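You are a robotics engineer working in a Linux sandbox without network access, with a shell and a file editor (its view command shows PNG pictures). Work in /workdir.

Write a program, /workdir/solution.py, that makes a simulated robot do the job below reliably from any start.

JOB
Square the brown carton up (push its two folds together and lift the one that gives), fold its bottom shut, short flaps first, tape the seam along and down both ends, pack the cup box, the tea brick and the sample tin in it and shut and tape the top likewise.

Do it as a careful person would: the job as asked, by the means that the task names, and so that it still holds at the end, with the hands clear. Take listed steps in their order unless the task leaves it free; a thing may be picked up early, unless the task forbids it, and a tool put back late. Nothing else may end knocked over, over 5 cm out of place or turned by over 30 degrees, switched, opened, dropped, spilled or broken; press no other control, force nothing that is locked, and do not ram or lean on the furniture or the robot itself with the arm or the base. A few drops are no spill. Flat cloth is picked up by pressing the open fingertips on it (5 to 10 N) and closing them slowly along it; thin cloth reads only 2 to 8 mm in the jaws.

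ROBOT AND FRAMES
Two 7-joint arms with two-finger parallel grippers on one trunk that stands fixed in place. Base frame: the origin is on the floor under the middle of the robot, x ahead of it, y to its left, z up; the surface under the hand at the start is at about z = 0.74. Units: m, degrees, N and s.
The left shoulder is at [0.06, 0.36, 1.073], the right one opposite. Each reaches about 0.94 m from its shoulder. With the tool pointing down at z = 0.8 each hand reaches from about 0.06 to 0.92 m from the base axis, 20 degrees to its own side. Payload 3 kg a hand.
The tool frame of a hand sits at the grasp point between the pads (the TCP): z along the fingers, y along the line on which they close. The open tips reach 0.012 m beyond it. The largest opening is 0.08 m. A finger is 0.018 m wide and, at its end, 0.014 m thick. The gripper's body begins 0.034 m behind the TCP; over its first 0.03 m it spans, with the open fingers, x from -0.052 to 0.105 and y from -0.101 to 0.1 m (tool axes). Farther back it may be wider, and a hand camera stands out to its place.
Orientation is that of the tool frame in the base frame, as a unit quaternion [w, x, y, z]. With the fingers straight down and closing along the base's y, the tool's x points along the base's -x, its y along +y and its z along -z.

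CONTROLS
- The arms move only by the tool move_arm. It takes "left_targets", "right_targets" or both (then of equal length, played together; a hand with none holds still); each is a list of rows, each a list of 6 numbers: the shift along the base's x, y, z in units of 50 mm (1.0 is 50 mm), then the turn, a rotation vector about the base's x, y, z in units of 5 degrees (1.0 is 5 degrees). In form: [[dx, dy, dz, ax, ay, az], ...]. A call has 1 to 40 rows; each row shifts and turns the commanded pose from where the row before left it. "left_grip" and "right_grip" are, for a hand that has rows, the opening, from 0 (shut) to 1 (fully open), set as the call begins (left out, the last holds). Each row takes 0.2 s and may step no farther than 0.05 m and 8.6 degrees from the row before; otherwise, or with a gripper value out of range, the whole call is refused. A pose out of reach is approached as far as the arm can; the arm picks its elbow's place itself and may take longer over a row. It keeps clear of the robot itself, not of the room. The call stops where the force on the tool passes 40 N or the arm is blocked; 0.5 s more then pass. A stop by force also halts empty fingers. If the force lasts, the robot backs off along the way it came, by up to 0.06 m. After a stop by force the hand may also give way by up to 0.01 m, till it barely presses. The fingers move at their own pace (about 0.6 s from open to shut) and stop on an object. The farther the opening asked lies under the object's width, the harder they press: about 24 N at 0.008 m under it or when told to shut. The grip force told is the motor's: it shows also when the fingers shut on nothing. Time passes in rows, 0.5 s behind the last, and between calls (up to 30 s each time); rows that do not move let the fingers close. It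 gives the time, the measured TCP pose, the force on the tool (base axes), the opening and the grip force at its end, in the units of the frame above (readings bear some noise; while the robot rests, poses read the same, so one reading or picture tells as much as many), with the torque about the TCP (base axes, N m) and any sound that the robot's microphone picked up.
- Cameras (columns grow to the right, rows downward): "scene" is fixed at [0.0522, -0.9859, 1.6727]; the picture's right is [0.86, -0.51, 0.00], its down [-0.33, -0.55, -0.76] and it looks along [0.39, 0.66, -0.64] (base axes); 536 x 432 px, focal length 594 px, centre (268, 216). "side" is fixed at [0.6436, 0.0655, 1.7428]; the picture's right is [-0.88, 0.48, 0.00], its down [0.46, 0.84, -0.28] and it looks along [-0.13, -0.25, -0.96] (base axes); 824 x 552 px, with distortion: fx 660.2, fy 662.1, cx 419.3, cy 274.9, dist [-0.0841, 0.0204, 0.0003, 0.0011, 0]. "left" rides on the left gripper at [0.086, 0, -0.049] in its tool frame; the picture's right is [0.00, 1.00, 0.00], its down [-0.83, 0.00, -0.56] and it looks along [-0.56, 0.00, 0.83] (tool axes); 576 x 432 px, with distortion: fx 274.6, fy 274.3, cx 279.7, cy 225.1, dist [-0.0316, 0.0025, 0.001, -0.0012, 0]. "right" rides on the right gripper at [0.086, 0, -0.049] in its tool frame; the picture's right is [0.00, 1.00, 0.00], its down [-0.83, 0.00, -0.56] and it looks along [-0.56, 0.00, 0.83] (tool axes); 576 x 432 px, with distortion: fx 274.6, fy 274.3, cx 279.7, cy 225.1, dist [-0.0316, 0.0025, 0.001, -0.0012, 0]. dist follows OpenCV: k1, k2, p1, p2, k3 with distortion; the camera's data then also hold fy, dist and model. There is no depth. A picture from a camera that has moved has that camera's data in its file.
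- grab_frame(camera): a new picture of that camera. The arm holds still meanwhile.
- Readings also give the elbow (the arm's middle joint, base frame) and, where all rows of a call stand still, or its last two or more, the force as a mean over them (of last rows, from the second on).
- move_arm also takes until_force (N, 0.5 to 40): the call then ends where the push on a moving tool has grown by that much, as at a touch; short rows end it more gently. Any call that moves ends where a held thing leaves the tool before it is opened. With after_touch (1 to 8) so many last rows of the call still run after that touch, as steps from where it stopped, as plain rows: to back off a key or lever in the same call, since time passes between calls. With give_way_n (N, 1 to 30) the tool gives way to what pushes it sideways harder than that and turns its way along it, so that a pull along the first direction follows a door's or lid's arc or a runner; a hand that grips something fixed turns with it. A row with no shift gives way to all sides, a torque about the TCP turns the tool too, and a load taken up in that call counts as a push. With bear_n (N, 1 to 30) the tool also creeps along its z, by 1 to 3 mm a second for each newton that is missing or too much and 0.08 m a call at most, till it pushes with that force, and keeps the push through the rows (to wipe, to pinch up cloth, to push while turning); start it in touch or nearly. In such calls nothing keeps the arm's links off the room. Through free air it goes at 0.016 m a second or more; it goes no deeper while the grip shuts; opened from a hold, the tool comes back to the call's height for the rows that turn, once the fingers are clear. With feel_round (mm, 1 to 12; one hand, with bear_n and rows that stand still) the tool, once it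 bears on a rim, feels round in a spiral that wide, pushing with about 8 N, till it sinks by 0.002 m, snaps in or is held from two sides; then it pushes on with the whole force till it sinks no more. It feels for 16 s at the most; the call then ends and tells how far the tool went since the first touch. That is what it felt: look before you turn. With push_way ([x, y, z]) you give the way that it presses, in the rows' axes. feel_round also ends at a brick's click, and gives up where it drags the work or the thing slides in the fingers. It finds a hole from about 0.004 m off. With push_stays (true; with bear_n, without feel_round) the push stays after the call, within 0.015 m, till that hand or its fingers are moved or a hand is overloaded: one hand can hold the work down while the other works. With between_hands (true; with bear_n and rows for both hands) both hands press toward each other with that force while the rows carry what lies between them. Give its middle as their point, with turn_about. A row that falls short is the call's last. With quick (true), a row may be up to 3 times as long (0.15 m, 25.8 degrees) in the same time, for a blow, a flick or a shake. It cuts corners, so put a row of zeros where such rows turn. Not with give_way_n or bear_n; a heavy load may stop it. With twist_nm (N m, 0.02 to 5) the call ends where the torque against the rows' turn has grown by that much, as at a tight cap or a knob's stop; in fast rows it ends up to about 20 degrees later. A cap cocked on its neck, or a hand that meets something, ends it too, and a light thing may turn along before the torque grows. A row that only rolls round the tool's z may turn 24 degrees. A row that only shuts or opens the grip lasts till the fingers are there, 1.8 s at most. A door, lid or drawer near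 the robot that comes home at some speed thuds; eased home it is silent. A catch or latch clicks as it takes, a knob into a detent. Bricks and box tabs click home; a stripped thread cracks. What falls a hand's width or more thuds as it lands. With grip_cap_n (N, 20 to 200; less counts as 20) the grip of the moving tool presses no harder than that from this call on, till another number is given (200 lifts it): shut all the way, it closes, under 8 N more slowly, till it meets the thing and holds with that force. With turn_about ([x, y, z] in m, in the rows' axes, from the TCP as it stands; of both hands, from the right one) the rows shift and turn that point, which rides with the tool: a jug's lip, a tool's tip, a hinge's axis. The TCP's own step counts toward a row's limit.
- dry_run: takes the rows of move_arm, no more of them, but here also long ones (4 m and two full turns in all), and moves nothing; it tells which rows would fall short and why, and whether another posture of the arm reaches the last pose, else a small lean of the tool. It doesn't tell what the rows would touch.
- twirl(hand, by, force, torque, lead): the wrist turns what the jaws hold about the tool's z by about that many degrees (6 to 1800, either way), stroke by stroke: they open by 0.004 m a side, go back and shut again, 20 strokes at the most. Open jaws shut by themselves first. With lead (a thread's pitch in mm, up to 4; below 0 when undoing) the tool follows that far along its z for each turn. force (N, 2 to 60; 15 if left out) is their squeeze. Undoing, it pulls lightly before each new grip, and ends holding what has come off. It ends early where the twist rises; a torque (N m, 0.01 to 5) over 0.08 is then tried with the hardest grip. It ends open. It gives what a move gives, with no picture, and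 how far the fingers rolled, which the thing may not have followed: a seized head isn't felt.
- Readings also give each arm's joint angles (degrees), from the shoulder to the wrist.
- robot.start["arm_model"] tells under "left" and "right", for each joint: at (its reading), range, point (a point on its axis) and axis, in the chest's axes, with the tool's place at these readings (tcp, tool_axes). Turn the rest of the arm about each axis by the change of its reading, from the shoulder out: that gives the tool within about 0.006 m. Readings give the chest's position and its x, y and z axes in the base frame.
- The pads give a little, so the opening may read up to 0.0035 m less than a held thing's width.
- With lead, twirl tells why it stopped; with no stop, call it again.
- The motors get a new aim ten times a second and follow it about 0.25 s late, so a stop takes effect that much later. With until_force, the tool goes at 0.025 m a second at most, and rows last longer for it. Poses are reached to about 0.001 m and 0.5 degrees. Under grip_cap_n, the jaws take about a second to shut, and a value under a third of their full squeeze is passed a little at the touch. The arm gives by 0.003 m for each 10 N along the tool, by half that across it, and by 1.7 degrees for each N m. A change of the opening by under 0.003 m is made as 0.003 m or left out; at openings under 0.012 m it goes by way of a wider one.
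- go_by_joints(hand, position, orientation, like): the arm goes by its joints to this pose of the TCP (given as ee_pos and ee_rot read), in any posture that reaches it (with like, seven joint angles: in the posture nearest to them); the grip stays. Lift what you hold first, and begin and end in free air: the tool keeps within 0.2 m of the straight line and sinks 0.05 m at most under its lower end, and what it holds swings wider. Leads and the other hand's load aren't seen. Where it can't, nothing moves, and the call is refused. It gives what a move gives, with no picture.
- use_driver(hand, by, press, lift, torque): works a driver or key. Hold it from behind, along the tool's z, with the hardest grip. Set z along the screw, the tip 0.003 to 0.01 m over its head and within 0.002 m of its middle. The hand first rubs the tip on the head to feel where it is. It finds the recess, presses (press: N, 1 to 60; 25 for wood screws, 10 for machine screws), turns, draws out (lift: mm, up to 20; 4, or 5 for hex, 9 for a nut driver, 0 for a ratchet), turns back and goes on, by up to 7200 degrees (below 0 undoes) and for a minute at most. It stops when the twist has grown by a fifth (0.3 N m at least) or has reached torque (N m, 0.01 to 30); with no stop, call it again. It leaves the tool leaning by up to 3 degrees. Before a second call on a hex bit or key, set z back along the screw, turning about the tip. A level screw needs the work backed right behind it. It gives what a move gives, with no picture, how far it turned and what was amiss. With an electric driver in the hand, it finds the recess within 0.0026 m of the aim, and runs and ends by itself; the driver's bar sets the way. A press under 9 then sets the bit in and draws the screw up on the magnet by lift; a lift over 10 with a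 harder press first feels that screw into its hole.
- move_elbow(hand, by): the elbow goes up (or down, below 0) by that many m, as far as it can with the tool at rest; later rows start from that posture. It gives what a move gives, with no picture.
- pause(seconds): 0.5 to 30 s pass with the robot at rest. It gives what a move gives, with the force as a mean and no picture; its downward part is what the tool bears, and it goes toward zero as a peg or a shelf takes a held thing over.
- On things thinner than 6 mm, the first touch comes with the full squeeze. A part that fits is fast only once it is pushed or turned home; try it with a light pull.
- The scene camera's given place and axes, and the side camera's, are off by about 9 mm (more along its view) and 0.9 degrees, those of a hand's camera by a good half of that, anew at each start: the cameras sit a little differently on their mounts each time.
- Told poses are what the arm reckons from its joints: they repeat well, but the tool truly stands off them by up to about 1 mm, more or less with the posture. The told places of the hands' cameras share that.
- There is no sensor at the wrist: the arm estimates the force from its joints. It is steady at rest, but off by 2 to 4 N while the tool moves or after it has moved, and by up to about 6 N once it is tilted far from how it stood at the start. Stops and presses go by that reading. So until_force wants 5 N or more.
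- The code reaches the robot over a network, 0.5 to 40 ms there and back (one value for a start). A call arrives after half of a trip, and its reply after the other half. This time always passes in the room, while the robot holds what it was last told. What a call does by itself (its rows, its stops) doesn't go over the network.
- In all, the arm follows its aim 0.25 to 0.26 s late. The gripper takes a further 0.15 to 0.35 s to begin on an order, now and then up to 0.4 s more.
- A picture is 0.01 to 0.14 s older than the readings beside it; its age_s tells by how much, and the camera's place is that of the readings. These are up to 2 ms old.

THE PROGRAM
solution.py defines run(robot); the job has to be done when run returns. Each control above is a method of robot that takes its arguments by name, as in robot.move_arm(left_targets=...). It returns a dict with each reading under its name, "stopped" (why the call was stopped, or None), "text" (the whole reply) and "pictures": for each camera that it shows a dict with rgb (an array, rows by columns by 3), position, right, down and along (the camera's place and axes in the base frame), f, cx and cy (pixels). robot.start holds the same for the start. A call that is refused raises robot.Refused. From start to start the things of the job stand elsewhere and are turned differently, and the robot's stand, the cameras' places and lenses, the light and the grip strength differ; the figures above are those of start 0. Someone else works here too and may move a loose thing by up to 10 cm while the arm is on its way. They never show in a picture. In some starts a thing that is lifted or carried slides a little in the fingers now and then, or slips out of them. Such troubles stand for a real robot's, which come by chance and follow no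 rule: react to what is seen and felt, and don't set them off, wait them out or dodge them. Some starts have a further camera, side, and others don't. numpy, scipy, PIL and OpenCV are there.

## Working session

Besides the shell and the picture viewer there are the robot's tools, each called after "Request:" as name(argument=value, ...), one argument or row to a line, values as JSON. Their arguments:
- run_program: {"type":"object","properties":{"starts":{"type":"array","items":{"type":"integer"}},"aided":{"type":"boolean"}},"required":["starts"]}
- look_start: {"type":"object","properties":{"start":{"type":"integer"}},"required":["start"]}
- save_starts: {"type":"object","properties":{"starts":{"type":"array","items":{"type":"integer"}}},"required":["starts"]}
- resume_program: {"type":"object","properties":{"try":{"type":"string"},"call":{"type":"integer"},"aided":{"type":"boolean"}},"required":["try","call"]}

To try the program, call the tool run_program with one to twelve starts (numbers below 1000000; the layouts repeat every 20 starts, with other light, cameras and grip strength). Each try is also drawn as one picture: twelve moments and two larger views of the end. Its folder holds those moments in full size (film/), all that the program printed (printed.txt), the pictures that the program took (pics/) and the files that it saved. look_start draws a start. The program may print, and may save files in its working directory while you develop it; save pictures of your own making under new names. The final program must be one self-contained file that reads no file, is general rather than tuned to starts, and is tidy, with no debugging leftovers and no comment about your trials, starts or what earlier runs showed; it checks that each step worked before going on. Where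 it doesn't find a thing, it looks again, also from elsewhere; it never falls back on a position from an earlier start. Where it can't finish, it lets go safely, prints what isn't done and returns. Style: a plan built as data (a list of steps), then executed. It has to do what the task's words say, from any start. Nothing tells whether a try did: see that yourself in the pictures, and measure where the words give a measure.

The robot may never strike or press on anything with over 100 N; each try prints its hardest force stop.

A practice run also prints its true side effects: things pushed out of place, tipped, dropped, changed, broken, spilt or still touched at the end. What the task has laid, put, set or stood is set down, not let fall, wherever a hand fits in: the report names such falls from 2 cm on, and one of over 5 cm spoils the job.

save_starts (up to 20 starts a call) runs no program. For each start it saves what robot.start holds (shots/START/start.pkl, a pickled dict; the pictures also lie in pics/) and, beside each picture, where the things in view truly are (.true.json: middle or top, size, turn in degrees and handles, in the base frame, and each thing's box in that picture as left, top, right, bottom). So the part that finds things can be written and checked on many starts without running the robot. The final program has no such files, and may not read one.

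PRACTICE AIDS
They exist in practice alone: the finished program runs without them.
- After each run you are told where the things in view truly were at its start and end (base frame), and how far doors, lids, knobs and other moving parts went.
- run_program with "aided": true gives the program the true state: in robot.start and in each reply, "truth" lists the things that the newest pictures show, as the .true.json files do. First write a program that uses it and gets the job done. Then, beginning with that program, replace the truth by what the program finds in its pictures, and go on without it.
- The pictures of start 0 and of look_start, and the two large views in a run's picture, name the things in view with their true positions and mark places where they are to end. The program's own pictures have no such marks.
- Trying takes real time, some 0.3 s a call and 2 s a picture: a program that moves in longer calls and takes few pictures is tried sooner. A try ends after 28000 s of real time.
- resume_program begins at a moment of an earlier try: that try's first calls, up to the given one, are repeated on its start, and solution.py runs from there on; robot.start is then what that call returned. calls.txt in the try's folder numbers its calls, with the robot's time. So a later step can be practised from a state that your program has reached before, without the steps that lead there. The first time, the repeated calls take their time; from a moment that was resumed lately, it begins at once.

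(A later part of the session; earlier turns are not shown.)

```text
truly, at the end (base frame, m): brown carton middle [0.519, -0.075, 0.797], turned -153.0 degrees; cup box middle [0.52, 0.0, 0.77], turned -154.0 degrees; brown carton inside top [0.487, -0.011, 0.748], turned -153.0 degrees; tea brick middle [0.481, -0.017, 0.801], turned -63.0 degrees; sample tin middle [0.436, -0.043, 0.769], turned -126.0 degrees; brown carton left top flap middle [0.544, 0.017, 0.849], turned to 90.0 degrees (shut 90.0, open 0.0); brown carton right top flap middle [0.425, -0.04, 0.849], turned to 90.0 degrees (shut 90.0, open 0.0); brown carton back top flap middle [0.466, 0.019, 0.853], turned to 90.3 degrees (shut 90.0, open 0.0); brown carton front top flap middle [0.503, -0.043, 0.853], turned to 90.3 degrees (shut 90.0, open 0.0); brown carton left wall middle [0.575, 0.034, 0.797], turned to 87.6 degrees (shut 90.0, open 0.0); brown carton right wall middle [0.393, -0.058, 0.797], turned to 87.6 degrees (shut 90.0, open 0.0); brown carton back wall middle [0.45, 0.051, 0.797], turned to 92.4 degrees (shut 90.0, open 0.0); red tape gun middle [0.477, -0.306, 0.769], turned -5.0 degrees; brown carton left bottom flap middle [0.544, 0.017, 0.745], turned to 89.7 degrees (shut 90.0, open 0.0); brown carton back bottom flap middle [0.466, 0.019, 0.742], turned to 90.0 degrees (shut 90.0, open 0.0); brown carton front bottom flap middle [0.503, -0.043, 0.742], turned to 90.0 degrees (shut 90.0, open 0.0)
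truly, parts that move: brown carton back top flap turns from 90 (shut) to 0 (open) degrees: 0 at the start, -97.9 to 90.3 on the way, 90.3 at the end; brown carton right top flap turns from 90 (shut) to 0 (open) degrees: -0 at the start, -5.1 to 143.5 on the way, 90 at the end; brown carton back wall turns from 90 (shut) to 0 (open) degrees: 178 at the start, 45 to 178 on the way, 92.4 at the end; brown carton right wall turns from 90 (shut) to 0 (open) degrees: 2 at the start, 2 to 135 on the way, 87.6 at the end; brown carton front top flap turns from 90 (shut) to 0 (open) degrees: 0 at the start, -98.1 to 90.3 on the way, 90.3 at the end; brown carton back bottom flap turns from 90 (shut) to 0 (open) degrees: 0 at the start, -0.1 to 90.3 on the way, 90 at the end; brown carton right bottom flap turns from 90 (shut) to 0 (open) degrees: -0 at the start, -0 to 149.6 on the way, 89.7 at the end; brown carton left wall turns from 90 (shut) to 0 (open) degrees: 2 at the start, 2 to 135 on the way, 87.6 at the end
All steps are done.

start 126: the program ran to its end; ended at 713 s after 336 calls; force stops 0; side effects: cup box was let fall 4 cm into its place; sample tin was let fall 3 cm into its place; picture: runs/099_start126/film.png
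truly, at the start (base frame, m): brown carton middle [0.387, -0.196, 0.742], turned -69.0 degrees; cup box middle [0.391, 0.145, 0.762], turned -85.0 degrees; brown carton inside top [0.341, -0.214, 0.813], turned -69.0 degrees; tea brick middle [0.484, 0.025, 0.753], turned 131.0 degrees; sample tin middle [0.585, 0.166, 0.762], turned -101.0 degrees; brown carton back top flap middle [0.523, -0.293, 0.751], turned to 0.0 degrees (shut 90.0, open 0.0); leaflet middle [0.75, -0.264, 0.873], turned -95.0 degrees; brown carton right top flap middle [0.53, -0.323, 0.744], turned to -0.0 degrees (shut 90.0, open 0.0); small caddy middle [0.473, 0.265, 0.765], turned 90.0 degrees; brown carton back wall middle [0.437, -0.327, 0.751], turned to 178.0 degrees (shut 90.0, open 0.0); brown carton right wall middle [0.448, -0.355, 0.744], turned to 2.0 degrees (shut 90.0, open 0.0); celadon strainer middle [0.555, 0.295, 0.752], turned 90.0 degrees; brown carton front top flap middle [0.472, -0.163, 0.742], turned to 0.0 degrees (shut 90.0, open 0.0); brown carton left top flap middle [0.457, -0.136, 0.748], turned to 0.0 degrees (shut 90.0, open 0.0); brown carton back bottom flap middle [0.352, -0.36, 0.751], turned to 0.0 degrees (shut 90.0, open 0.0); leaflet middle [0.804, 0.23, 0.873], turned -90.0 degrees
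truly, at the end (base frame, m): brown carton middle [0.496, -0.108, 0.797], turned -153.0 degrees; cup box middle [0.489, -0.033, 0.769], turned 27.0 degrees; brown carton inside top [0.464, -0.044, 0.748], turned -153.0 degrees; tea brick middle [0.453, -0.046, 0.801], turned -62.0 degrees; brown carton left top flap middle [0.521, -0.017, 0.849], turned to 90.0 degrees (shut 90.0, open 0.0); brown carton right top flap middle [0.402, -0.074, 0.849], turned to 90.0 degrees (shut 90.0, open 0.0); brown carton back top flap middle [0.443, -0.014, 0.853], turned to 90.3 degrees (shut 90.0, open 0.0); brown carton front top flap middle [0.48, -0.076, 0.853], turned to 90.3 degrees (shut 90.0, open 0.0); brown carton right wall middle [0.37, -0.091, 0.797], turned to 87.7 degrees (shut 90.0, open 0.0); brown carton left wall middle [0.552, 0.001, 0.797], turned to 87.7 degrees (shut 90.0, open 0.0); brown carton back wall middle [0.427, 0.018, 0.797], turned to 92.3 degrees (shut 90.0, open 0.0); small caddy middle [0.473, 0.265, 0.765], turned 90.0 degrees; brown carton left bottom flap middle [0.521, -0.017, 0.745], turned to 89.7 degrees (shut 90.0, open 0.0); celadon strainer middle [0.555, 0.295, 0.752], turned 90.0 degrees; brown carton back bottom flap middle [0.443, -0.014, 0.742], turned to 90.0 degrees (shut 90.0, open 0.0); brown carton front bottom flap middle [0.48, -0.076, 0.742], turned to 90.0 degrees (shut 90.0, open 0.0)
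truly, parts that move: brown carton back top flap turns from 90 (shut) to 0 (open) degrees: 0 at the start, -96.4 to 90.3 on the way, 90.3 at the end; brown carton right top flap turns from 90 (shut) to 0 (open) degrees: -0 at the start, -3.4 to 143.5 on the way, 90 at the end; brown carton back wall turns from 90 (shut) to 0 (open) degrees: 178 at the start, 45 to 178 on the way, 92.3 at the end; brown carton right wall turns from 90 (shut) to 0 (open) degrees: 2 at the start, 2 to 135 on the way, 87.7 at the end; brown carton front top flap turns from 90 (shut) to 0 (open) degrees: 0 at the start, -98.2 to 90.3 on the way, 90.3 at the end; brown carton left top flap turns from 90 (shut) to 0 (open) degrees: 0 at the start, -1.6 to 144.1 on the way, 90 at the end; brown carton back bottom flap turns from 90 (shut) to 0 (open) degrees: 0 at the start, -0.3 to 90.4 on the way, 90 at the end; brown carton right bottom flap turns from 90 (shut) to 0 (open) degrees: -0 at the start, -0 to 149.8 on the way, 89.7 at the end
All steps are done.

start 127: the program ran to its end; ended at 723 s after 359 calls; force stops 0; side effects: cup box was let fall 3 cm into its place; sample tin was let fall 4 cm into its place; picture: runs/099_start127/film.png
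truly, at the start (base frame, m): brown carton middle [0.553, -0.133, 0.742], turned -88.0 degrees; cup box middle [0.451, 0.045, 0.762], turned 121.0 degrees; brown carton inside top [0.504, -0.135, 0.813], turned -88.0 degrees; tea brick middle [0.56, 0.068, 0.753], turned -93.0 degrees; sample tin middle [0.645, 0.033, 0.762], turned -83.0 degrees; small caddy middle [0.573, 0.265, 0.765], turned 90.0 degrees; celadon cup middle [0.495, 0.32, 0.755], turned 90.0 degrees; red tape gun middle [0.553, -0.468, 0.769], turned 6.0 degrees; clay lid rest middle [0.42, 0.275, 0.753], turned 90.0 degrees; caddy stopper middle [0.573, 0.34, 0.751], turned 90.0 degrees; celadon strainer middle [0.655, 0.295, 0.752], turned 90.0 degrees; brown carton right wall middle [0.56, -0.303, 0.744], turned to 2.0 degrees (shut 90.0, open 0.0); brown carton back wall middle [0.558, -0.273, 0.751], turned to 178.0 degrees (shut 90.0, open 0.0); celadon cup middle [0.42, 0.36, 0.755], turned 90.0 degrees; brown carton back top flap middle [0.65, -0.27, 0.751], turned to 0.0 degrees (shut 90.0, open 0.0); brown carton right bottom flap middle [0.472, -0.306, 0.744], turned to -0.0 degrees (shut 90.0, open 0.0)
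truly, at the end (base frame, m): brown carton middle [0.523, -0.095, 0.797], turned -153.0 degrees; cup box middle [0.517, -0.02, 0.769], turned -153.0 degrees; brown carton inside top [0.491, -0.031, 0.748], turned -153.0 degrees; tea brick middle [0.482, -0.036, 0.801], turned -63.0 degrees; sample tin middle [0.433, -0.061, 0.769], turned -117.0 degrees; brown carton left top flap middle [0.548, -0.004, 0.849], turned to 90.0 degrees (shut 90.0, open 0.0); brown carton right top flap middle [0.428, -0.061, 0.849], turned to 90.0 degrees (shut 90.0, open 0.0); brown carton back top flap middle [0.469, -0.001, 0.853], turned to 90.3 degrees (shut 90.0, open 0.0); brown carton front top flap middle [0.507, -0.063, 0.853], turned to 90.3 degrees (shut 90.0, open 0.0); brown carton left wall middle [0.579, 0.014, 0.797], turned to 87.6 degrees (shut 90.0, open 0.0); brown carton right wall middle [0.397, -0.078, 0.797], turned to 87.6 degrees (shut 90.0, open 0.0); brown carton back wall middle [0.453, 0.03, 0.797], turned to 92.4 degrees (shut 90.0, open 0.0); small caddy middle [0.573, 0.265, 0.765], turned 90.0 degrees; brown carton left bottom flap middle [0.548, -0.004, 0.745], turned to 89.7 degrees (shut 90.0, open 0.0); celadon strainer middle [0.655, 0.295, 0.752], turned 90.0 degrees; celadon cup middle [0.495, 0.32, 0.755], turned 90.0 degrees
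truly, parts that move: brown carton right wall turns from 90 (shut) to 0 (open) degrees: 2 at the start, 2 to 135 on the way, 87.6 at the end; brown carton back wall turns from 90 (shut) to 0 (open) degrees: 178 at the start, 45 to 178 on the way, 92.4 at the end; brown carton back top flap turns from 90 (shut) to 0 (open) degrees: 0 at the start, -98.5 to 90.3 on the way, 90.3 at the end; brown carton right bottom flap turns from 90 (shut) to 0 (open) degrees: -0 at the start, -0 to 150 on the way, 89.7 at the end; brown carton back bottom flap turns from 90 (shut) to 0 (open) degrees: 0 at the start, 0 to 90.4 on the way, 90 at the end; brown carton front bottom flap turns from 90 (shut) to 0 (open) degrees: 0 at the start, 0 to 90.4 on the way, 90 at the end; brown carton left bottom flap turns from 90 (shut) to 0 (open) degrees: 0 at the start, 0 to 149.5 on the way, 89.7 at the end; brown carton left wall turns from 90 (shut) to 0 (open) degrees: 2 at the start, 2 to 135 on the way, 87.6 at the end
make room for the carton: the cup box is not where it was seen
All steps are done.

start 128: the program ran to its end; ended at 660 s after 309 calls; force stops 0; side effects: cup box was let fall 4 cm into its place; sample tin was let fall 3 cm into its place; picture: runs/099_start128/film.png
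truly, at the start (base frame, m): brown carton middle [0.483, 0.077, 0.742], turned -83.0 degrees; cup box middle [0.354, 0.256, 0.762], turned 41.0 degrees; brown carton inside top [0.434, 0.07, 0.813], turned -83.0 degrees; tea brick middle [0.471, 0.273, 0.753], turned 115.0 degrees; sample tin middle [0.657, 0.276, 0.762], turned -41.0 degrees; brown carton back wall middle [0.501, -0.062, 0.751], turned to 178.0 degrees (shut 90.0, open 0.0); brown carton back top flap middle [0.591, -0.05, 0.751], turned to 0.0 degrees (shut 90.0, open 0.0); brown carton right wall middle [0.505, -0.092, 0.744], turned to 2.0 degrees (shut 90.0, open 0.0); brown carton right top flap middle [0.591, -0.081, 0.744], turned to -0.0 degrees (shut 90.0, open 0.0); brown carton front top flap middle [0.573, 0.089, 0.742], turned to 0.0 degrees (shut 90.0, open 0.0); brown carton left wall middle [0.479, 0.107, 0.748], turned to 2.0 degrees (shut 90.0, open 0.0); brown carton left top flap middle [0.566, 0.118, 0.748], turned to 0.0 degrees (shut 90.0, open 0.0); brown carton back bottom flap middle [0.41, -0.074, 0.751], turned to 0.0 degrees (shut 90.0, open 0.0); brown carton right bottom flap middle [0.418, -0.103, 0.744], turned to -0.0 degrees (shut 90.0, open 0.0); brown carton front bottom flap middle [0.392, 0.065, 0.742], turned to 0.0 degrees (shut 90.0, open 0.0); brown carton left bottom flap middle [0.392, 0.096, 0.748], turned to 0.0 degrees (shut 90.0, open 0.0)
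truly, at the end (base frame, m): brown carton middle [0.523, -0.095, 0.797], turned -153.0 degrees; cup box middle [0.517, -0.021, 0.769], turned -153.0 degrees; brown carton inside top [0.491, -0.031, 0.748], turned -153.0 degrees; tea brick middle [0.482, -0.037, 0.801], turned 118.0 degrees; brown carton left top flap middle [0.548, -0.004, 0.849], turned to 90.0 degrees (shut 90.0, open 0.0); brown carton right top flap middle [0.429, -0.061, 0.849], turned to 90.0 degrees (shut 90.0, open 0.0); brown carton back top flap middle [0.47, -0.001, 0.853], turned to 90.3 degrees (shut 90.0, open 0.0); brown carton front top flap middle [0.507, -0.063, 0.853], turned to 90.3 degrees (shut 90.0, open 0.0); brown carton left wall middle [0.579, 0.014, 0.797], turned to 87.7 degrees (shut 90.0, open 0.0); brown carton right wall middle [0.398, -0.078, 0.797], turned to 87.7 degrees (shut 90.0, open 0.0); brown carton back wall middle [0.454, 0.031, 0.797], turned to 92.3 degrees (shut 90.0, open 0.0); brown carton left bottom flap middle [0.548, -0.004, 0.745], turned to 89.7 degrees (shut 90.0, open 0.0); brown carton right bottom flap middle [0.429, -0.061, 0.745], turned to 89.7 degrees (shut 90.0, open 0.0); brown carton back bottom flap middle [0.47, -0.001, 0.742], turned to 90.0 degrees (shut 90.0, open 0.0); brown carton front bottom flap middle [0.507, -0.063, 0.742], turned to 90.0 degrees (shut 90.0, open 0.0); red tape gun middle [0.483, -0.407, 0.769], turned 0.0 degrees
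truly, parts that move: brown carton back wall turns from 90 (shut) to 0 (open) degrees: 178 at the start, 45 to 178 on the way, 92.3 at the end; brown carton back top flap turns from 90 (shut) to 0 (open) degrees: 0 at the start, -97.2 to 90.3 on the way, 90.3 at the end; brown carton right wall turns from 90 (shut) to 0 (open) degrees: 2 at the start, 2 to 135 on the way, 87.7 at the end; brown carton right top flap turns from 90 (shut) to 0 (open) degrees: -0 at the start, -3.9 to 143.5 on the way, 90 at the end; brown carton front top flap turns from 90 (shut) to 0 (open) degrees: 0 at the start, -97.3 to 90.3 on the way, 90.3 at the end; brown carton left wall turns from 90 (shut) to 0 (open) degrees: 2 at the start, 2 to 135 on the way, 87.7 at the end; brown carton left top flap turns from 90 (shut) to 0 (open) degrees: 0 at the start, -1.5 to 144 on the way, 90 at the end; brown carton back bottom flap turns from 90 (shut) to 0 (open) degrees: 0 at the start, -0.4 to 90.4 on the way, 90 at the end
All steps are done.

start 129: the program ran to its end; ended at 723 s after 347 calls; force stops 0; side effects: cup box was let fall 3 cm into its place; sample tin was let fall 4 cm into its place; picture: runs/099_start129/film.png
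truly, at the start (base frame, m): brown carton middle [0.494, -0.015, 0.742], turned -83.0 degrees; cup box middle [0.445, 0.173, 0.762], turned -141.0 degrees; brown carton inside top [0.444, -0.021, 0.813], turned -83.0 degrees; tea brick middle [0.65, 0.197, 0.753], turned 31.0 degrees; sample tin middle [0.755, 0.118, 0.762], turned -88.0 degrees; small caddy middle [0.573, 0.365, 0.765], turned 90.0 degrees; brown carton back wall middle [0.51, -0.154, 0.751], turned to 178.0 degrees (shut 90.0, open 0.0); celadon cup middle [0.495, 0.42, 0.755], turned 90.0 degrees; brown carton back bottom flap middle [0.419, -0.165, 0.751], turned to 0.0 degrees (shut 90.0, open 0.0); clay lid rest middle [0.42, 0.375, 0.753], turned 90.0 degrees; brown carton back top flap middle [0.601, -0.144, 0.751], turned to 0.0 degrees (shut 90.0, open 0.0); caddy stopper middle [0.573, 0.44, 0.751], turned 90.0 degrees; celadon strainer middle [0.655, 0.395, 0.752], turned 90.0 degrees; celadon cup middle [0.42, 0.46, 0.755], turned 90.0 degrees; celadon cup middle [0.495, 0.5, 0.755], turned 90.0 degrees; celadon pitcher middle [0.655, 0.49, 0.766], turned -90.0 degrees
truly, at the end (base frame, m): brown carton middle [0.522, -0.097, 0.797], turned -153.0 degrees; cup box middle [0.518, -0.022, 0.769], turned 26.0 degrees; brown carton inside top [0.49, -0.033, 0.748], turned -153.0 degrees; tea brick middle [0.482, -0.04, 0.801], turned -63.0 degrees; sample tin middle [0.435, -0.063, 0.769], turned 163.0 degrees; brown carton right top flap middle [0.428, -0.063, 0.849], turned to 90.0 degrees (shut 90.0, open 0.0); brown carton left top flap middle [0.547, -0.005, 0.849], turned to 90.0 degrees (shut 90.0, open 0.0); brown carton front top flap middle [0.506, -0.065, 0.853],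 turned to 90.3 degrees (shut 90.0, open 0.0); brown carton back top flap middle [0.469, -0.003, 0.853], turned to 90.3 degrees (shut 90.0, open 0.0); brown carton right wall middle [0.397, -0.08, 0.797], turned to 88.0 degrees (shut 90.0, open 0.0); brown carton left wall middle [0.578, 0.012, 0.797], turned to 88.0 degrees (shut 90.0, open 0.0); brown carton back wall middle [0.453, 0.029, 0.797], turned to 92.0 degrees (shut 90.0, open 0.0); brown carton left bottom flap middle [0.547, -0.005, 0.745], turned to 89.7 degrees (shut 90.0, open 0.0); brown carton front bottom flap middle [0.506, -0.065, 0.742], turned to 90.0 degrees (shut 90.0, open 0.0); brown carton back bottom flap middle [0.469, -0.003, 0.742], turned to 90.0 degrees (shut 90.0, open 0.0); small caddy middle [0.573, 0.365, 0.765], turned 90.0 degrees
truly, parts that move: brown carton back wall turns from 90 (shut) to 0 (open) degrees: 178 at the start, 45 to 178 on the way, 92 at the end; brown carton back bottom flap turns from 90 (shut) to 0 (open) degrees: 0 at the start, 0 to 90.4 on the way, 90 at the end; brown carton back top flap turns from 90 (shut) to 0 (open) degrees: 0 at the start, -96.7 to 90.3 on the way, 90.3 at the end; brown carton right bottom flap turns from 90 (shut) to 0 (open) degrees: -0 at the start, -0 to 149.3 on the way, 89.7 at the end; brown carton right wall turns from 90 (shut) to 0 (open) degrees: 2 at the start, 2 to 135 on the way, 88 at the end; brown carton front bottom flap turns from 90 (shut) to 0 (open) degrees: 0 at the start, -0.5 to 90.3 on the way, 90 at the end; brown carton right top flap turns from 90 (shut) to 0 (open) degrees: -0 at the start, -4 to 142.3 on the way, 90 at the end; brown carton left wall turns from 90 (shut) to 0 (open) degrees: 2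 at the start, 2 to 135 on the way, 88 at the end
make room for the carton: the tea brick is not in the fingers
All steps are done.
```

View /workdir/runs/099_start121/film.png

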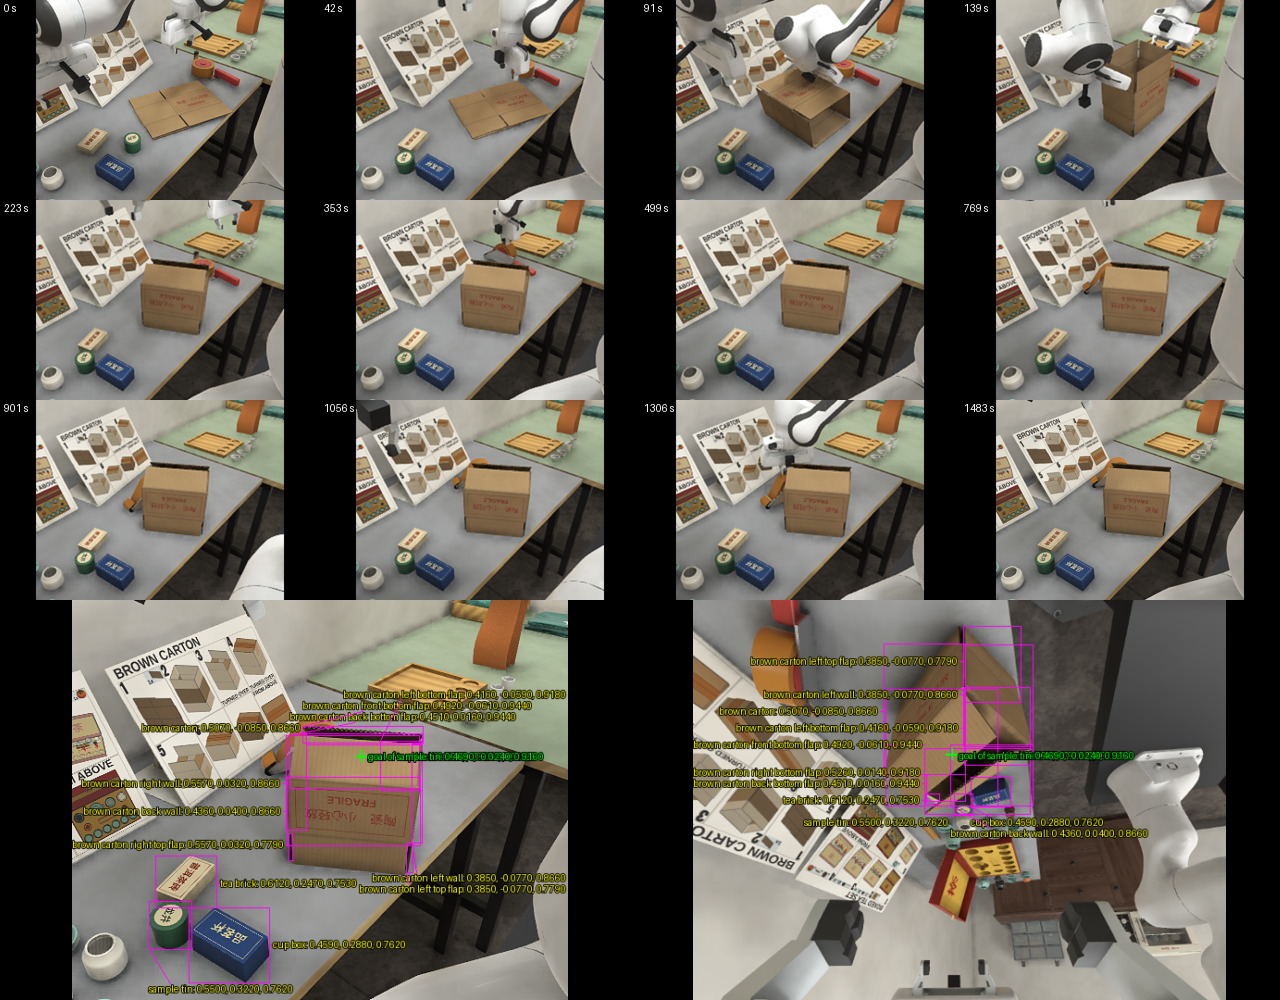

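```bash
cd /workdir && cat src/d_find.py src/e_layout.py
```

```text
# ----------------------------------------------------------------------------- shapes of things

LENGTH, WIDTH = 0.204, 0.144        # of the carton, between the middles of its walls
WALL, FLAP, CARD = 0.111, 0.071, 0.0035
GOODS = {'cup box': (0.1, 0.054, 0.044), 'tea brick': (0.09, 0.052, 0.026), 'sample tin': (0.055, 0.055, 0.044)}
GUN_REEL = vec(-0.106, 0.0605, 0)   # the gun's frame: roller at 0, x toward the nose, y up in use
GUN_MIDDLE = 0.029                  # the height of its middle plane as it lies


def block(xs, ys, zs):
    return np.array(list(itertools.product(xs, ys, zs)), float)


GUN_HANDLE = block((-0.294, -0.165), (0.0234, 0.0446), (-0.0125, 0.0145))


def cylinder(radius, zs, centre=(0, 0)):
    return np.array([(centre[0] + radius * cos(a), centre[1] + radius * sin(a), z)
                     for a in range(0, 360, 15) for z in zs])


@dataclass
class Thing:
    """Something on the table. `form(*joints)` lists its convex parts, in its own frame."""
    form: callable
    colours: tuple
    period: int = 360               # its looks repeat after this turn
    joints: tuple = ()
    slack: tuple = ()               # how far each joint may be from its expected value
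    bulk: tuple = ()                # further parts, which are not of its colours
    screens: tuple = ()             # such parts that may hide its outline
    mark: tuple = ()                # a narrower colour, which tells it from things that look alike
    size: tuple = ()
    roll: int = 0                   # about its length: 180 upside down, 90 or -90 on edge
    x: float = 0.0
    y: float = 0.0
    yaw: float = 0.0
    quality: float = 0.0

    @property
    def place(self):
        return vec(self.x, self.y, TABLE)

    def placed(self, parts):
        rot = turn(Z, self.yaw)
        return [part @ rot.T + self.place for part in parts]

    def parts(self, whole=False):
        return self.placed([*self.form(*self.joints), *(self.bulk + self.screens if whole else ())])

    def moved(self, place, yaw):
        return replace(self, x=place[0], y=place[1], yaw=yaw)


def flat_carton():
    """The flat carton. Its x points to the fold that gives, its y to the top flaps."""
    parts = [block((-0.1695, 0.1695), (-0.0555, 0.0555), (0.002, 0.011)),
             block((-0.1673, 0.1673), (-0.125, 0.125), (0.002, 0.011))]
    for part in parts:
        part[1::2, 2] += 0.02 * part[1::2, 0]
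    return Thing(lambda: parts, ('card',), 180)


def lying_tube(angle):
    """The carton on its front wall, turned like the flat one. `angle` is how far its side walls have risen."""
    def form(angle):
        lean = vec(cos(angle), 0, sin(angle)) * WIDTH
        front = block((-LENGTH / 2, LENGTH / 2), (-0.125, 0.125), (0,)) - lean * X / 2
        return [np.vstack([front, front + lean + Z * CARD])]
    return Thing(form, ('card',), 180, (angle,), (15,))


def box(length, width, height, short=None, long=None):
    """The carton as a box. Its upper flaps, if given, lean inward from upright by these angles."""
    def form(shear, *angles):
        x, y = length / 2 - 0.0027, width / 2 - 0.0027     # its corners are open by the card's thickness
        parts = [block((-x, x), (-y, y), (0, height))]
        for out, angle in zip((Y, -Y, X, -X), angles):
            along = np.cross(Z, out)
            hinge = out * (LENGTH if out[0] else WIDTH) / 2 + Z * (height - (0.004 if out[0] else 0))
            tip = hinge + FLAP * (Z * cos(angle) - out * sin(angle))
            half = along * ((WIDTH if out[0] else LENGTH) / 2 - 0.004)
            parts.append(np.array([hinge + half, hinge - half, tip + half, tip - half]))
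        return [part + np.outer(part[:, 1], X) * sin(shear) for part in parts]

    angles = (() if long is None else (long, long)) + (() if short is None else (short, short))
    return Thing(form, ('card', 'tape'), 180, (0, *angles), (3, *[20] * len(angles)),
                 size=(length, width, height))


def good(name, size):
    """One of the goods, lying so that it has this length, width and height."""
    length, width, height = size
    if name != 'sample tin':
        body = block((-length / 2, length / 2), (-width / 2, width / 2), (0, height))
    elif length == width:
        body = cylinder(width / 2, (0, height))
    else:
        body = cylinder(height / 2, (-width / 2, width / 2)) @ turn(X, 90).T + Z * height / 2
    colours = {'sample tin': ('green', 'cream'), 'cup box': ('blue',), 'tea brick': ('cream',)}[name]
    return Thing(lambda: [body], colours, 180, mark=('deep green',) if 'green' in colours else (), size=size)


def gun():
    """The tape gun, lying right side up and known by its red handle and hub."""
    parts = [GUN_HANDLE + Z * GUN_MIDDLE, cylinder(0.0363, (0.0543,), GUN_REEL)]
    rest = np.vstack([cylinder(0.056, (0, 0.058), GUN_REEL), cylinder(0.014, (0, 0.058)),
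                      block((-0.18, -0.01), (0.015, 0.04), (0, 0.058))])
    return Thing(lambda: parts, ('red',), bulk=(rest,))


def fallen_gun(roll):
    """The tape gun's reel, roller, handle and grey side plate, at rest after a roll about its length."""
    reel, roller = cylinder(0.054, (-0.025, 0.025), GUN_REEL), cylinder(0.013, (-0.025, 0.025))
    plate = np.insert([(-0.184, 0.015), (-0.184, 0.079), (-0.075, 0.079), (0.013, 0.003), (0, -0.013)], 2, -GUN_MIDDLE, axis=1)
    rot = turn(Y, {90: -7, -90: -21.5}.get(roll, 0)) @ turn(X, roll)
    floor = Z * ((reel @ rot.T)[:, 2].min() - 0.004 * (roll > -90))
    *parts, plate = [part @ rot.T - floor for part in (reel, roller, GUN_HANDLE, plate)]
    return Thing(lambda: parts, ('red or tape',), screens=(plate,), roll=roll)


# ------------------------------------------------------------------------------- finding things

CELL = 0.004
GRID = np.dstack(np.meshgrid(np.arange(0.12, 0.96, CELL), np.arange(-0.9, 0.7, CELL), indexing='ij'))


def near(place, radius):
    return np.linalg.norm(GRID - place[:2], axis=2) < radius


def paint(shape, polygons, origin):
    """A map of that shape on which the convex hulls of the polygons are set."""
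    image = np.zeros(shape, np.uint8)
    for points in polygons:
        cells = (np.asarray(points)[:, :2] - origin)[:, ::-1] / CELL
        cv2.fillConvexPoly(image, cv2.convexHull(np.round(cells * 8).astype(np.int32)), 1, shift=3)
    return image


def plan_view(views, images, z):
    """The mean of the views' images on the level plane at z, and how many of them see each cell."""
    samples = [view.sample(image, np.insert(GRID, 2, z, axis=2)) for view, image in zip(views, images)]
    count = sum(seen.astype(np.float32) for _, seen in samples)
    return sum(values * seen for values, seen in samples) / np.maximum(count, 1), count


def guesses(views, masks, thing, allowed, count=4):
    """The likeliest poses of the thing, by matching its ground plan to the views."""
    heights = np.vstack(thing.form(*thing.joints))[:, 2]
    seen, _ = plan_view(views, masks, TABLE + min(heights.max(), 0.05))
    reach = int(np.linalg.norm(np.vstack(thing.form(*thing.joints))[:, :2], axis=1).max() / CELL) + 6
    best, best_yaw = np.full(seen.shape, -1.0), np.zeros(seen.shape)
    for yaw in range(0, thing.period, 6):
        inside = paint((2 * reach + 1,) * 2, thing.moved((0, 0), yaw).parts(), -reach * CELL)
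        around = cv2.dilate(inside, np.ones((9, 9), np.uint8)) - inside
        kernel = inside / inside.sum() - 0.6 * around / around.sum()
        score = cv2.filter2D(seen, -1, kernel, borderType=cv2.BORDER_CONSTANT)
        best_yaw[score > best] = yaw
        best = np.maximum(best, score)
    best[~allowed] = -1
    poses = []
    while len(poses) < count and best.max() > 0.15:
        cell = np.unravel_index(best.argmax(), best.shape)
        poses.append(thing.moved(GRID[cell], best_yaw[cell]))
        best[np.linalg.norm(GRID - GRID[cell], axis=2) < 0.025] = -1
    return poses


def outline(view, thing):
    """Points on the silhouette, as weights on the parts' corners, and its outward normals there."""
    parts = thing.parts()
    screens = [cv2.convexHull(view.project(part).astype(np.float32)) for part in thing.placed(thing.screens)]
    corners = view.project(np.vstack(parts))
    starts = np.cumsum([0] + [len(part) for part in parts])
    hulls = [a + cv2.convexHull(corners[a:b].astype(np.float32), returnPoints=False).ravel()
             for a, b in zip(starts, starts[1:])]
    weights, normals = [], []
    for hull in hulls:
        others = screens + [corners[other].astype(np.float32) for other in hulls if other is not hull]
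        for a, b in zip(hull, np.roll(hull, -1)):
            edge = corners[b] - corners[a]
            normal = vec(edge[1], -edge[0]) / (np.linalg.norm(edge) + 1e-9)
            count = int(min(np.linalg.norm(edge) / 6 + 0.7, 40))
            for share in (np.arange(count) + 0.5) / max(count, 1):
                beyond = tuple(corners[a] + share * edge + 3 * normal)
                if all(cv2.pointPolygonTest(other, beyond, False) < 0 for other in others):
                    row = np.zeros(len(corners))
                    row[a], row[b] = 1 - share, share
                    weights.append(row)
                    normals.append(normal)
    return np.reshape(weights, (-1, len(corners))), np.reshape(normals, (-1, 2))


def edges(view, mask, thing, reach):
    """For the silhouette's points in view: weights, normals, the nearest edge's pixel, its contrast."""
    weights, normals = outline(view, thing)
    pixels = view.project(weights @ np.vstack(thing.parts()))
    offsets = np.arange(-reach - 3, reach + 4)
    probes = (pixels[:, None] + normals[:, None] * offsets[:, None]).astype(np.float32)
    if not len(probes):
        return weights, normals, pixels, np.zeros(0)
    profile = cv2.remap(mask, probes, None, cv2.INTER_LINEAR)
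    in_view = cv2.remap(view.clear, probes, None, cv2.INTER_NEAREST)[:, reach:reach + 7].all(axis=1)
    windows = np.lib.stride_tricks.sliding_window_view(profile, 7, axis=1)
    contrast = (windows[..., :3] - windows[..., 4:]).mean(axis=2)
    pick = np.argmax(contrast - 0.2 * np.abs(offsets[3:-3]) / reach, axis=1)
    rows = np.arange(len(pick))
    falls = np.maximum(-np.diff(windows[rows, pick], axis=1), 0)
    offset = pick - reach + falls @ np.arange(-2.5, 3) / (falls.sum(axis=1) + 1e-6)
    found = pixels + normals * offset[:, None]
    return weights[in_view], normals[in_view], found[in_view], contrast[rows, pick][in_view]


def fit(views, masks, thing):
    """Draws the thing's silhouette onto the edges in the views; its quality is the share that lies on one."""
    start = np.r_[thing.x, thing.y, thing.yaw, thing.joints]
    scale = np.r_[0.03, 0.03, 15, thing.slack]

    def posed(change):
        x, y, yaw, *joints = start + change * scale
        return replace(thing, x=x, y=y, yaw=yaw, joints=tuple(joints))

    def misses(change, matches):
        corners = np.vstack(posed(change).parts())
        return np.concatenate([((view.project(weights @ corners) - found) * normals).sum(axis=1)
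                               for view, (weights, normals, found, _) in zip(views, matches)])

    change = np.zeros(len(start))
    for reach in (20, 14, 9, 5, 3):
        matches = [edges(view, mask, posed(change), reach) for view, mask in zip(views, masks)]
        strong = np.concatenate([contrast for *_, contrast in matches]) > 0.35
        if strong.sum() < max(8, 3 * len(views)):
            return replace(thing, quality=0)
        change = optimize.least_squares(lambda c: np.r_[misses(c, matches)[strong], 2 * c], change,
                                        loss='soft_l1', f_scale=reach / 5, max_nfev=8).x
    on_edge = strong & (np.abs(misses(change, matches)) < 2.5)
    return replace(posed(change), quality=on_edge.sum() / (len(on_edge) + 5))


def locate(views, variants, allowed, expected=None):
    """The variant and pose that suit the views best, looked for on the allowed cells; or None."""
    mark, colours = variants[0].mark, variants[0].colours
    masks = [view.mask(colours) for view in views]
    marked = [view.mask(mark + colours) for view in views] if mark else masks
    starts = [guess for thing in variants for guess in guesses(views, marked, thing, allowed)]
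    if expected is not None:
        starts = [replace(guess, yaw=expected.yaw + wrap(guess.yaw - expected.yaw, 180) * own)
                  for guess in starts for own in (0, 1)]
        starts += [thing.moved(expected.place, expected.yaw) for thing in variants]
    return max((fit(views, masks, start) for start in starts), key=lambda thing: thing.quality, default=None)


def printed_end_first(views, flat):
    """The flat carton, turned so that its x points to the end that bears the red print."""
    spots = np.dstack(np.meshgrid(np.arange(0, 0.15, 0.002), np.arange(-0.03, 0.03, 0.002), 0.012)).reshape(1, -1, 3)

    def redness(yaw):
        samples = [view.sample(view.tint.sum(axis=2), spots @ turn(Z, yaw).T + flat.place) for view in views]
        values = np.concatenate([values[seen] for values, seen in samples])
        return np.percentile(values, 93) - np.median(values) if len(values) > 300 else 0.06

    return replace(flat, yaw=wrap(max((flat.yaw, flat.yaw + 180), key=redness)))


def bare_table(views, things):
    """The cells of the table that are empty but for these things."""
    looks = []
    for view in views:
        slope = np.hypot(*np.gradient(cv2.GaussianBlur(view.light, (0, 0), 1.0)))
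        looks.append(cv2.GaussianBlur(view.colour('table'), (0, 0), 1.0) * np.clip(2 - slope / 0.03, 0, 1))
        for part in [part for thing in things for part in thing.parts(whole=True)]:
            middle = part.mean(axis=0)
            view.hide(part + 0.008 * np.sign(part - middle))
    bare, count = plan_view(views, looks, TABLE)
    covered = paint(bare.shape, [part for thing in things for part in thing.parts(whole=True)], GRID[0, 0])
    distance = CELL * ndimage.distance_transform_edt(covered == 0)
    covered = (distance < 0.012) | (distance < 0.05) & (count < 2)
    bare = ndimage.binary_opening((bare > 0.55) & (count > 0) | covered, np.ones((5, 5)))
    labels, _ = ndimage.label(bare)
    return labels == np.bincount(labels[bare]).argmax()


# ------------------------------------------------------------------------- sharing out the table

# Rectangles (xs, ys) around a spot, which the carton and the hands sweep low over the table.
WORK_ZONE = [((-0.13, 0.18), (-0.27, 0.235)), ((-0.035, 0.035), (0, 0.285))]
TAPING_ZONE = [((-0.1, 0.19), (-0.16, 0.13))]
HAND_ZONE = [((-0.045, 0.045), (-0.11, 0.11))]
CAMERA_ZONE = [((-0.062, 0.115), (-0.035, 0.035))]
FLAT_FROM_WORK = vec(0, -0.047, 0)  # squaring up brings the carton's middle back by this

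# The outermost low points of an open hand, in its own frame.
HAND_POINTS = np.vstack([block((-0.009, 0.009), (-0.05, -0.036, 0.036, 0.05), (0.012,)),
                         block((-0.025, 0.025), (-0.101, -0.07, 0.07, 0.101), (-0.036,)),
                         block((0.105,), (-0.02, 0.02), (-0.034,)), block((-0.052,), (-0.02, 0.02), (-0.047,))])


def cover(polygons):
    return paint(GRID.shape[:2], polygons, GRID[0, 0]) > 0


def ground_plans(things):
    return cover([part for thing in things for part in thing.parts(whole=True)])


def look_up(chart, points):
    return ndimage.map_coordinates(chart, np.moveaxis((points[..., :2] - GRID[0, 0]) / CELL, -1, 0),
                                   order=1, mode='nearest')


def rectangles(zone, place=np.zeros(3), yaw=0):
    return [block(xs, ys, (0,)) @ turn(Z, yaw).T + place for xs, ys in zone]


def overlap(chart, polygons):
    """For each cell, the area in which the polygons, put there, would overlap the chart's cells."""
    reach = int(np.abs(np.vstack(polygons)[:, :2]).max() / CELL) + 2
    kernel = paint((2 * reach + 1,) * 2, polygons, -reach * CELL).astype(np.float32)
    return np.round(cv2.filter2D(chart.astype(np.float32), -1, kernel, borderType=cv2.BORDER_REPLICATE)) * CELL ** 2


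def cheapest(cost):
    return vec(*GRID[np.unravel_index(cost.argmin(), cost.shape)], TABLE)


class Table:
    """What stands on the table and stays there."""

    def __init__(self, bare):
        bare = ~ndimage.binary_propagation(ndimage.binary_erosion(~bare, np.ones((5, 5))), mask=~bare)     # without shadows' edges
        self.edge = float(np.median(GRID[bare.argmax(axis=0), 0, 0][bare.any(axis=0)]))
        self.taken = ~bare & (GRID[..., 0] > self.edge + 0.015)
        wide = ndimage.grey_closing(ndimage.grey_opening(self.taken.astype(np.uint8), 21), 21)
        depth = CELL * ndimage.distance_transform_edt(wide)
        self.heights = np.where(self.taken, np.maximum(2 * depth, 0.055), 0)      # what is wide may be tall

    def clash(self, place, rot, others):
        """How deep an open hand in this pose would reach into anything."""
        heights = self.heights
        for part in [part for thing in others for part in thing.parts(whole=True)]:
            heights = np.maximum(heights, cover([part]) * (part[:, 2].max() - TABLE))
        points = HAND_POINTS @ rot.T + place
        return max(0, (look_up(ndimage.maximum_filter(heights, 3), points) - (points[:, 2] - TABLE)).max())

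    def drag_way(self, flat, goal, others):
        """Poses (x, y, yaw) that lead the flat carton to its goal with the most room on the way."""
        taken = self.taken | ground_plans(others)
        room = CELL * (ndimage.distance_transform_edt(~taken) - ndimage.distance_transform_edt(taken))
        rim = np.array([complex(x, y) for x in np.linspace(-0.17, 0.17, 18) for y in np.linspace(-0.125, 0.125, 13)
                        if abs(x) > 0.169 or abs(y) > 0.124])
        start = vec(flat.x, flat.y, flat.yaw)
        whole = vec(goal.x - flat.x, goal.y - flat.y, wrap(goal.yaw - flat.yaw))
        ways = []
        for share, dx, dy, turns in itertools.product((0, 0.5, 1), (0, -0.03, -0.06, -0.09), (0, -0.04, 0.04),
                                                      ((0, 1), (0.5, 0.5), (0, 0), (1, 1))):
            stops = [start, *(start + whole * (share, share, done) + (dx, dy, 0) for done in turns), start + whole]
            steps = [int(np.abs((b - a) / (0.012, 0.012, 4)).max()) + 1 for a, b in zip(stops, stops[1:])]
            way = np.vstack([start] + [np.linspace(a, b, n + 1)[1:] for a, b, n in zip(stops, stops[1:], steps)])
            points = (way[:, :1] + 1j * way[:, 1:2]) + rim * np.exp(1j * np.radians(way[:, 2:]))
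            tight = np.maximum(0.015 - look_up(room, np.dstack([points.real, points.imag])).min(axis=1), 0)
            overhang = max(0, max(self.edge + 0.08, 0.37) - way[:, 0].min())
            ways.append((len(way) + 100 * tight.sum() + 3000 * (tight.max() + overhang), way))
        return min(ways, key=lambda entry: entry[0])[1]


@dataclass
class Layout:
    work: np.ndarray                # where the carton is folded, rolled and packed
    taping: np.ndarray
    flat: Thing                     # the flat carton, lying ready
    needed: np.ndarray              # the cells that the goods have to keep off


def parking_place(table, needed, thing, others):
    """The thing, moved to the nearest place off the needed cells where fingers fit round it; or None."""
    def fingers(other):
        return [((-0.016, 0.016), (-other.size[1] / 2 - 0.028, other.size[1] / 2 + 0.028))]

    body = [((-thing.size[0] / 2 - 0.008, thing.size[0] / 2 + 0.008), (-thing.size[1] / 2 - 0.006, thing.size[1] / 2 + 0.006))]
    solid = table.taken | ground_plans(others)
    reserved = cover([part for other in others if other.size and not other.joints and not (needed & ground_plans([other])).any()
                      for part in rectangles(fingers(other), other.place, other.yaw)])
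    barred = solid | needed | reserved | (GRID[..., 0] < table.edge + 0.01)
    crowded = ndimage.gaussian_filter(solid.astype(np.float32), 0.03 / CELL)
    options = []
    for yaw in (0, 90):
        fits = (overlap(barred, rectangles(body, yaw=yaw)) + overlap(solid, rectangles(fingers(thing), yaw=yaw)) == 0)
        fits &= (np.abs(GRID[..., 0] - 0.55) < 0.2) & (np.abs(GRID[..., 1] - 0.22) < 0.2)
        cramped = 0.1 * crowded + 100 * overlap(table.heights > 0.06, rectangles(HAND_ZONE, yaw=yaw))
        cost = np.where(fits, np.linalg.norm(GRID - thing.place[:2], axis=2) + cramped, np.inf)
        options.append((cost.min() + abs(wrap(yaw - thing.yaw, 180)) / 3000, thing.moved(cheapest(cost), yaw)))
    cost, parked = min(options, key=lambda option: option[0])
    return parked if cost < np.inf else None


def in_the_way(things, needed):
    """Names of the goods that lie on needed cells, the largest first."""
    return [name for name in GOODS if (needed & ground_plans([things[name]])).any()]


def lay_out(table, things):
    """Chooses the spots for the work: within easy reach, clear of what stays, with few goods to move."""
    x, y = GRID[..., 0], GRID[..., 1]
    fixed = table.taken | ground_plans([things['tape gun']])
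    cost = 3000 * overlap(fixed, rectangles(WORK_ZONE)) + 30 * np.abs(x - 0.5) + 8 * np.abs(y + 0.05)
    cost += sum(0.3 * (overlap(ground_plans([things[name]]), rectangles(WORK_ZONE)) > 0) for name in GOODS)
    cost[(x < max(0.42, table.edge + 0.12)) | (x > 0.54) | (y < -0.2) | (y > 0.06)] = np.inf
    while cost.min() < np.inf:
        work = cheapest(cost)
        cost[near(work, 0.015)] = np.inf
        taping_cost = 3000 * overlap(table.taken, rectangles(TAPING_ZONE)) + 30 * np.abs(x - 0.49) + 15 * np.abs(y + 0.03)
        taping_cost[(x < max(0.425, table.edge + 0.1)) | (np.abs(y - work[1] - 0.03) > 0.075)] = np.inf
        taping = cheapest(taping_cost)
        flat = things['carton'].moved(work + FLAT_FROM_WORK, -90)
        way = table.drag_way(things['carton'], flat, [things['tape gun']])
        swept = ndimage.binary_dilation(ground_plans([flat.moved(pose, pose[2]) for pose in way]), iterations=3)
        needed = swept | cover(rectangles(WORK_ZONE, work) + rectangles(TAPING_ZONE, taping))
        trial = dict(things)
        for name in in_the_way(things, needed):
            trial[name] = parking_place(table, needed, trial.pop(name), [t for t in trial.values() if t])
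        if all(trial.values()):
            return Layout(work, taping, flat, needed)
    raise Failed('the table has no room for the work')
```

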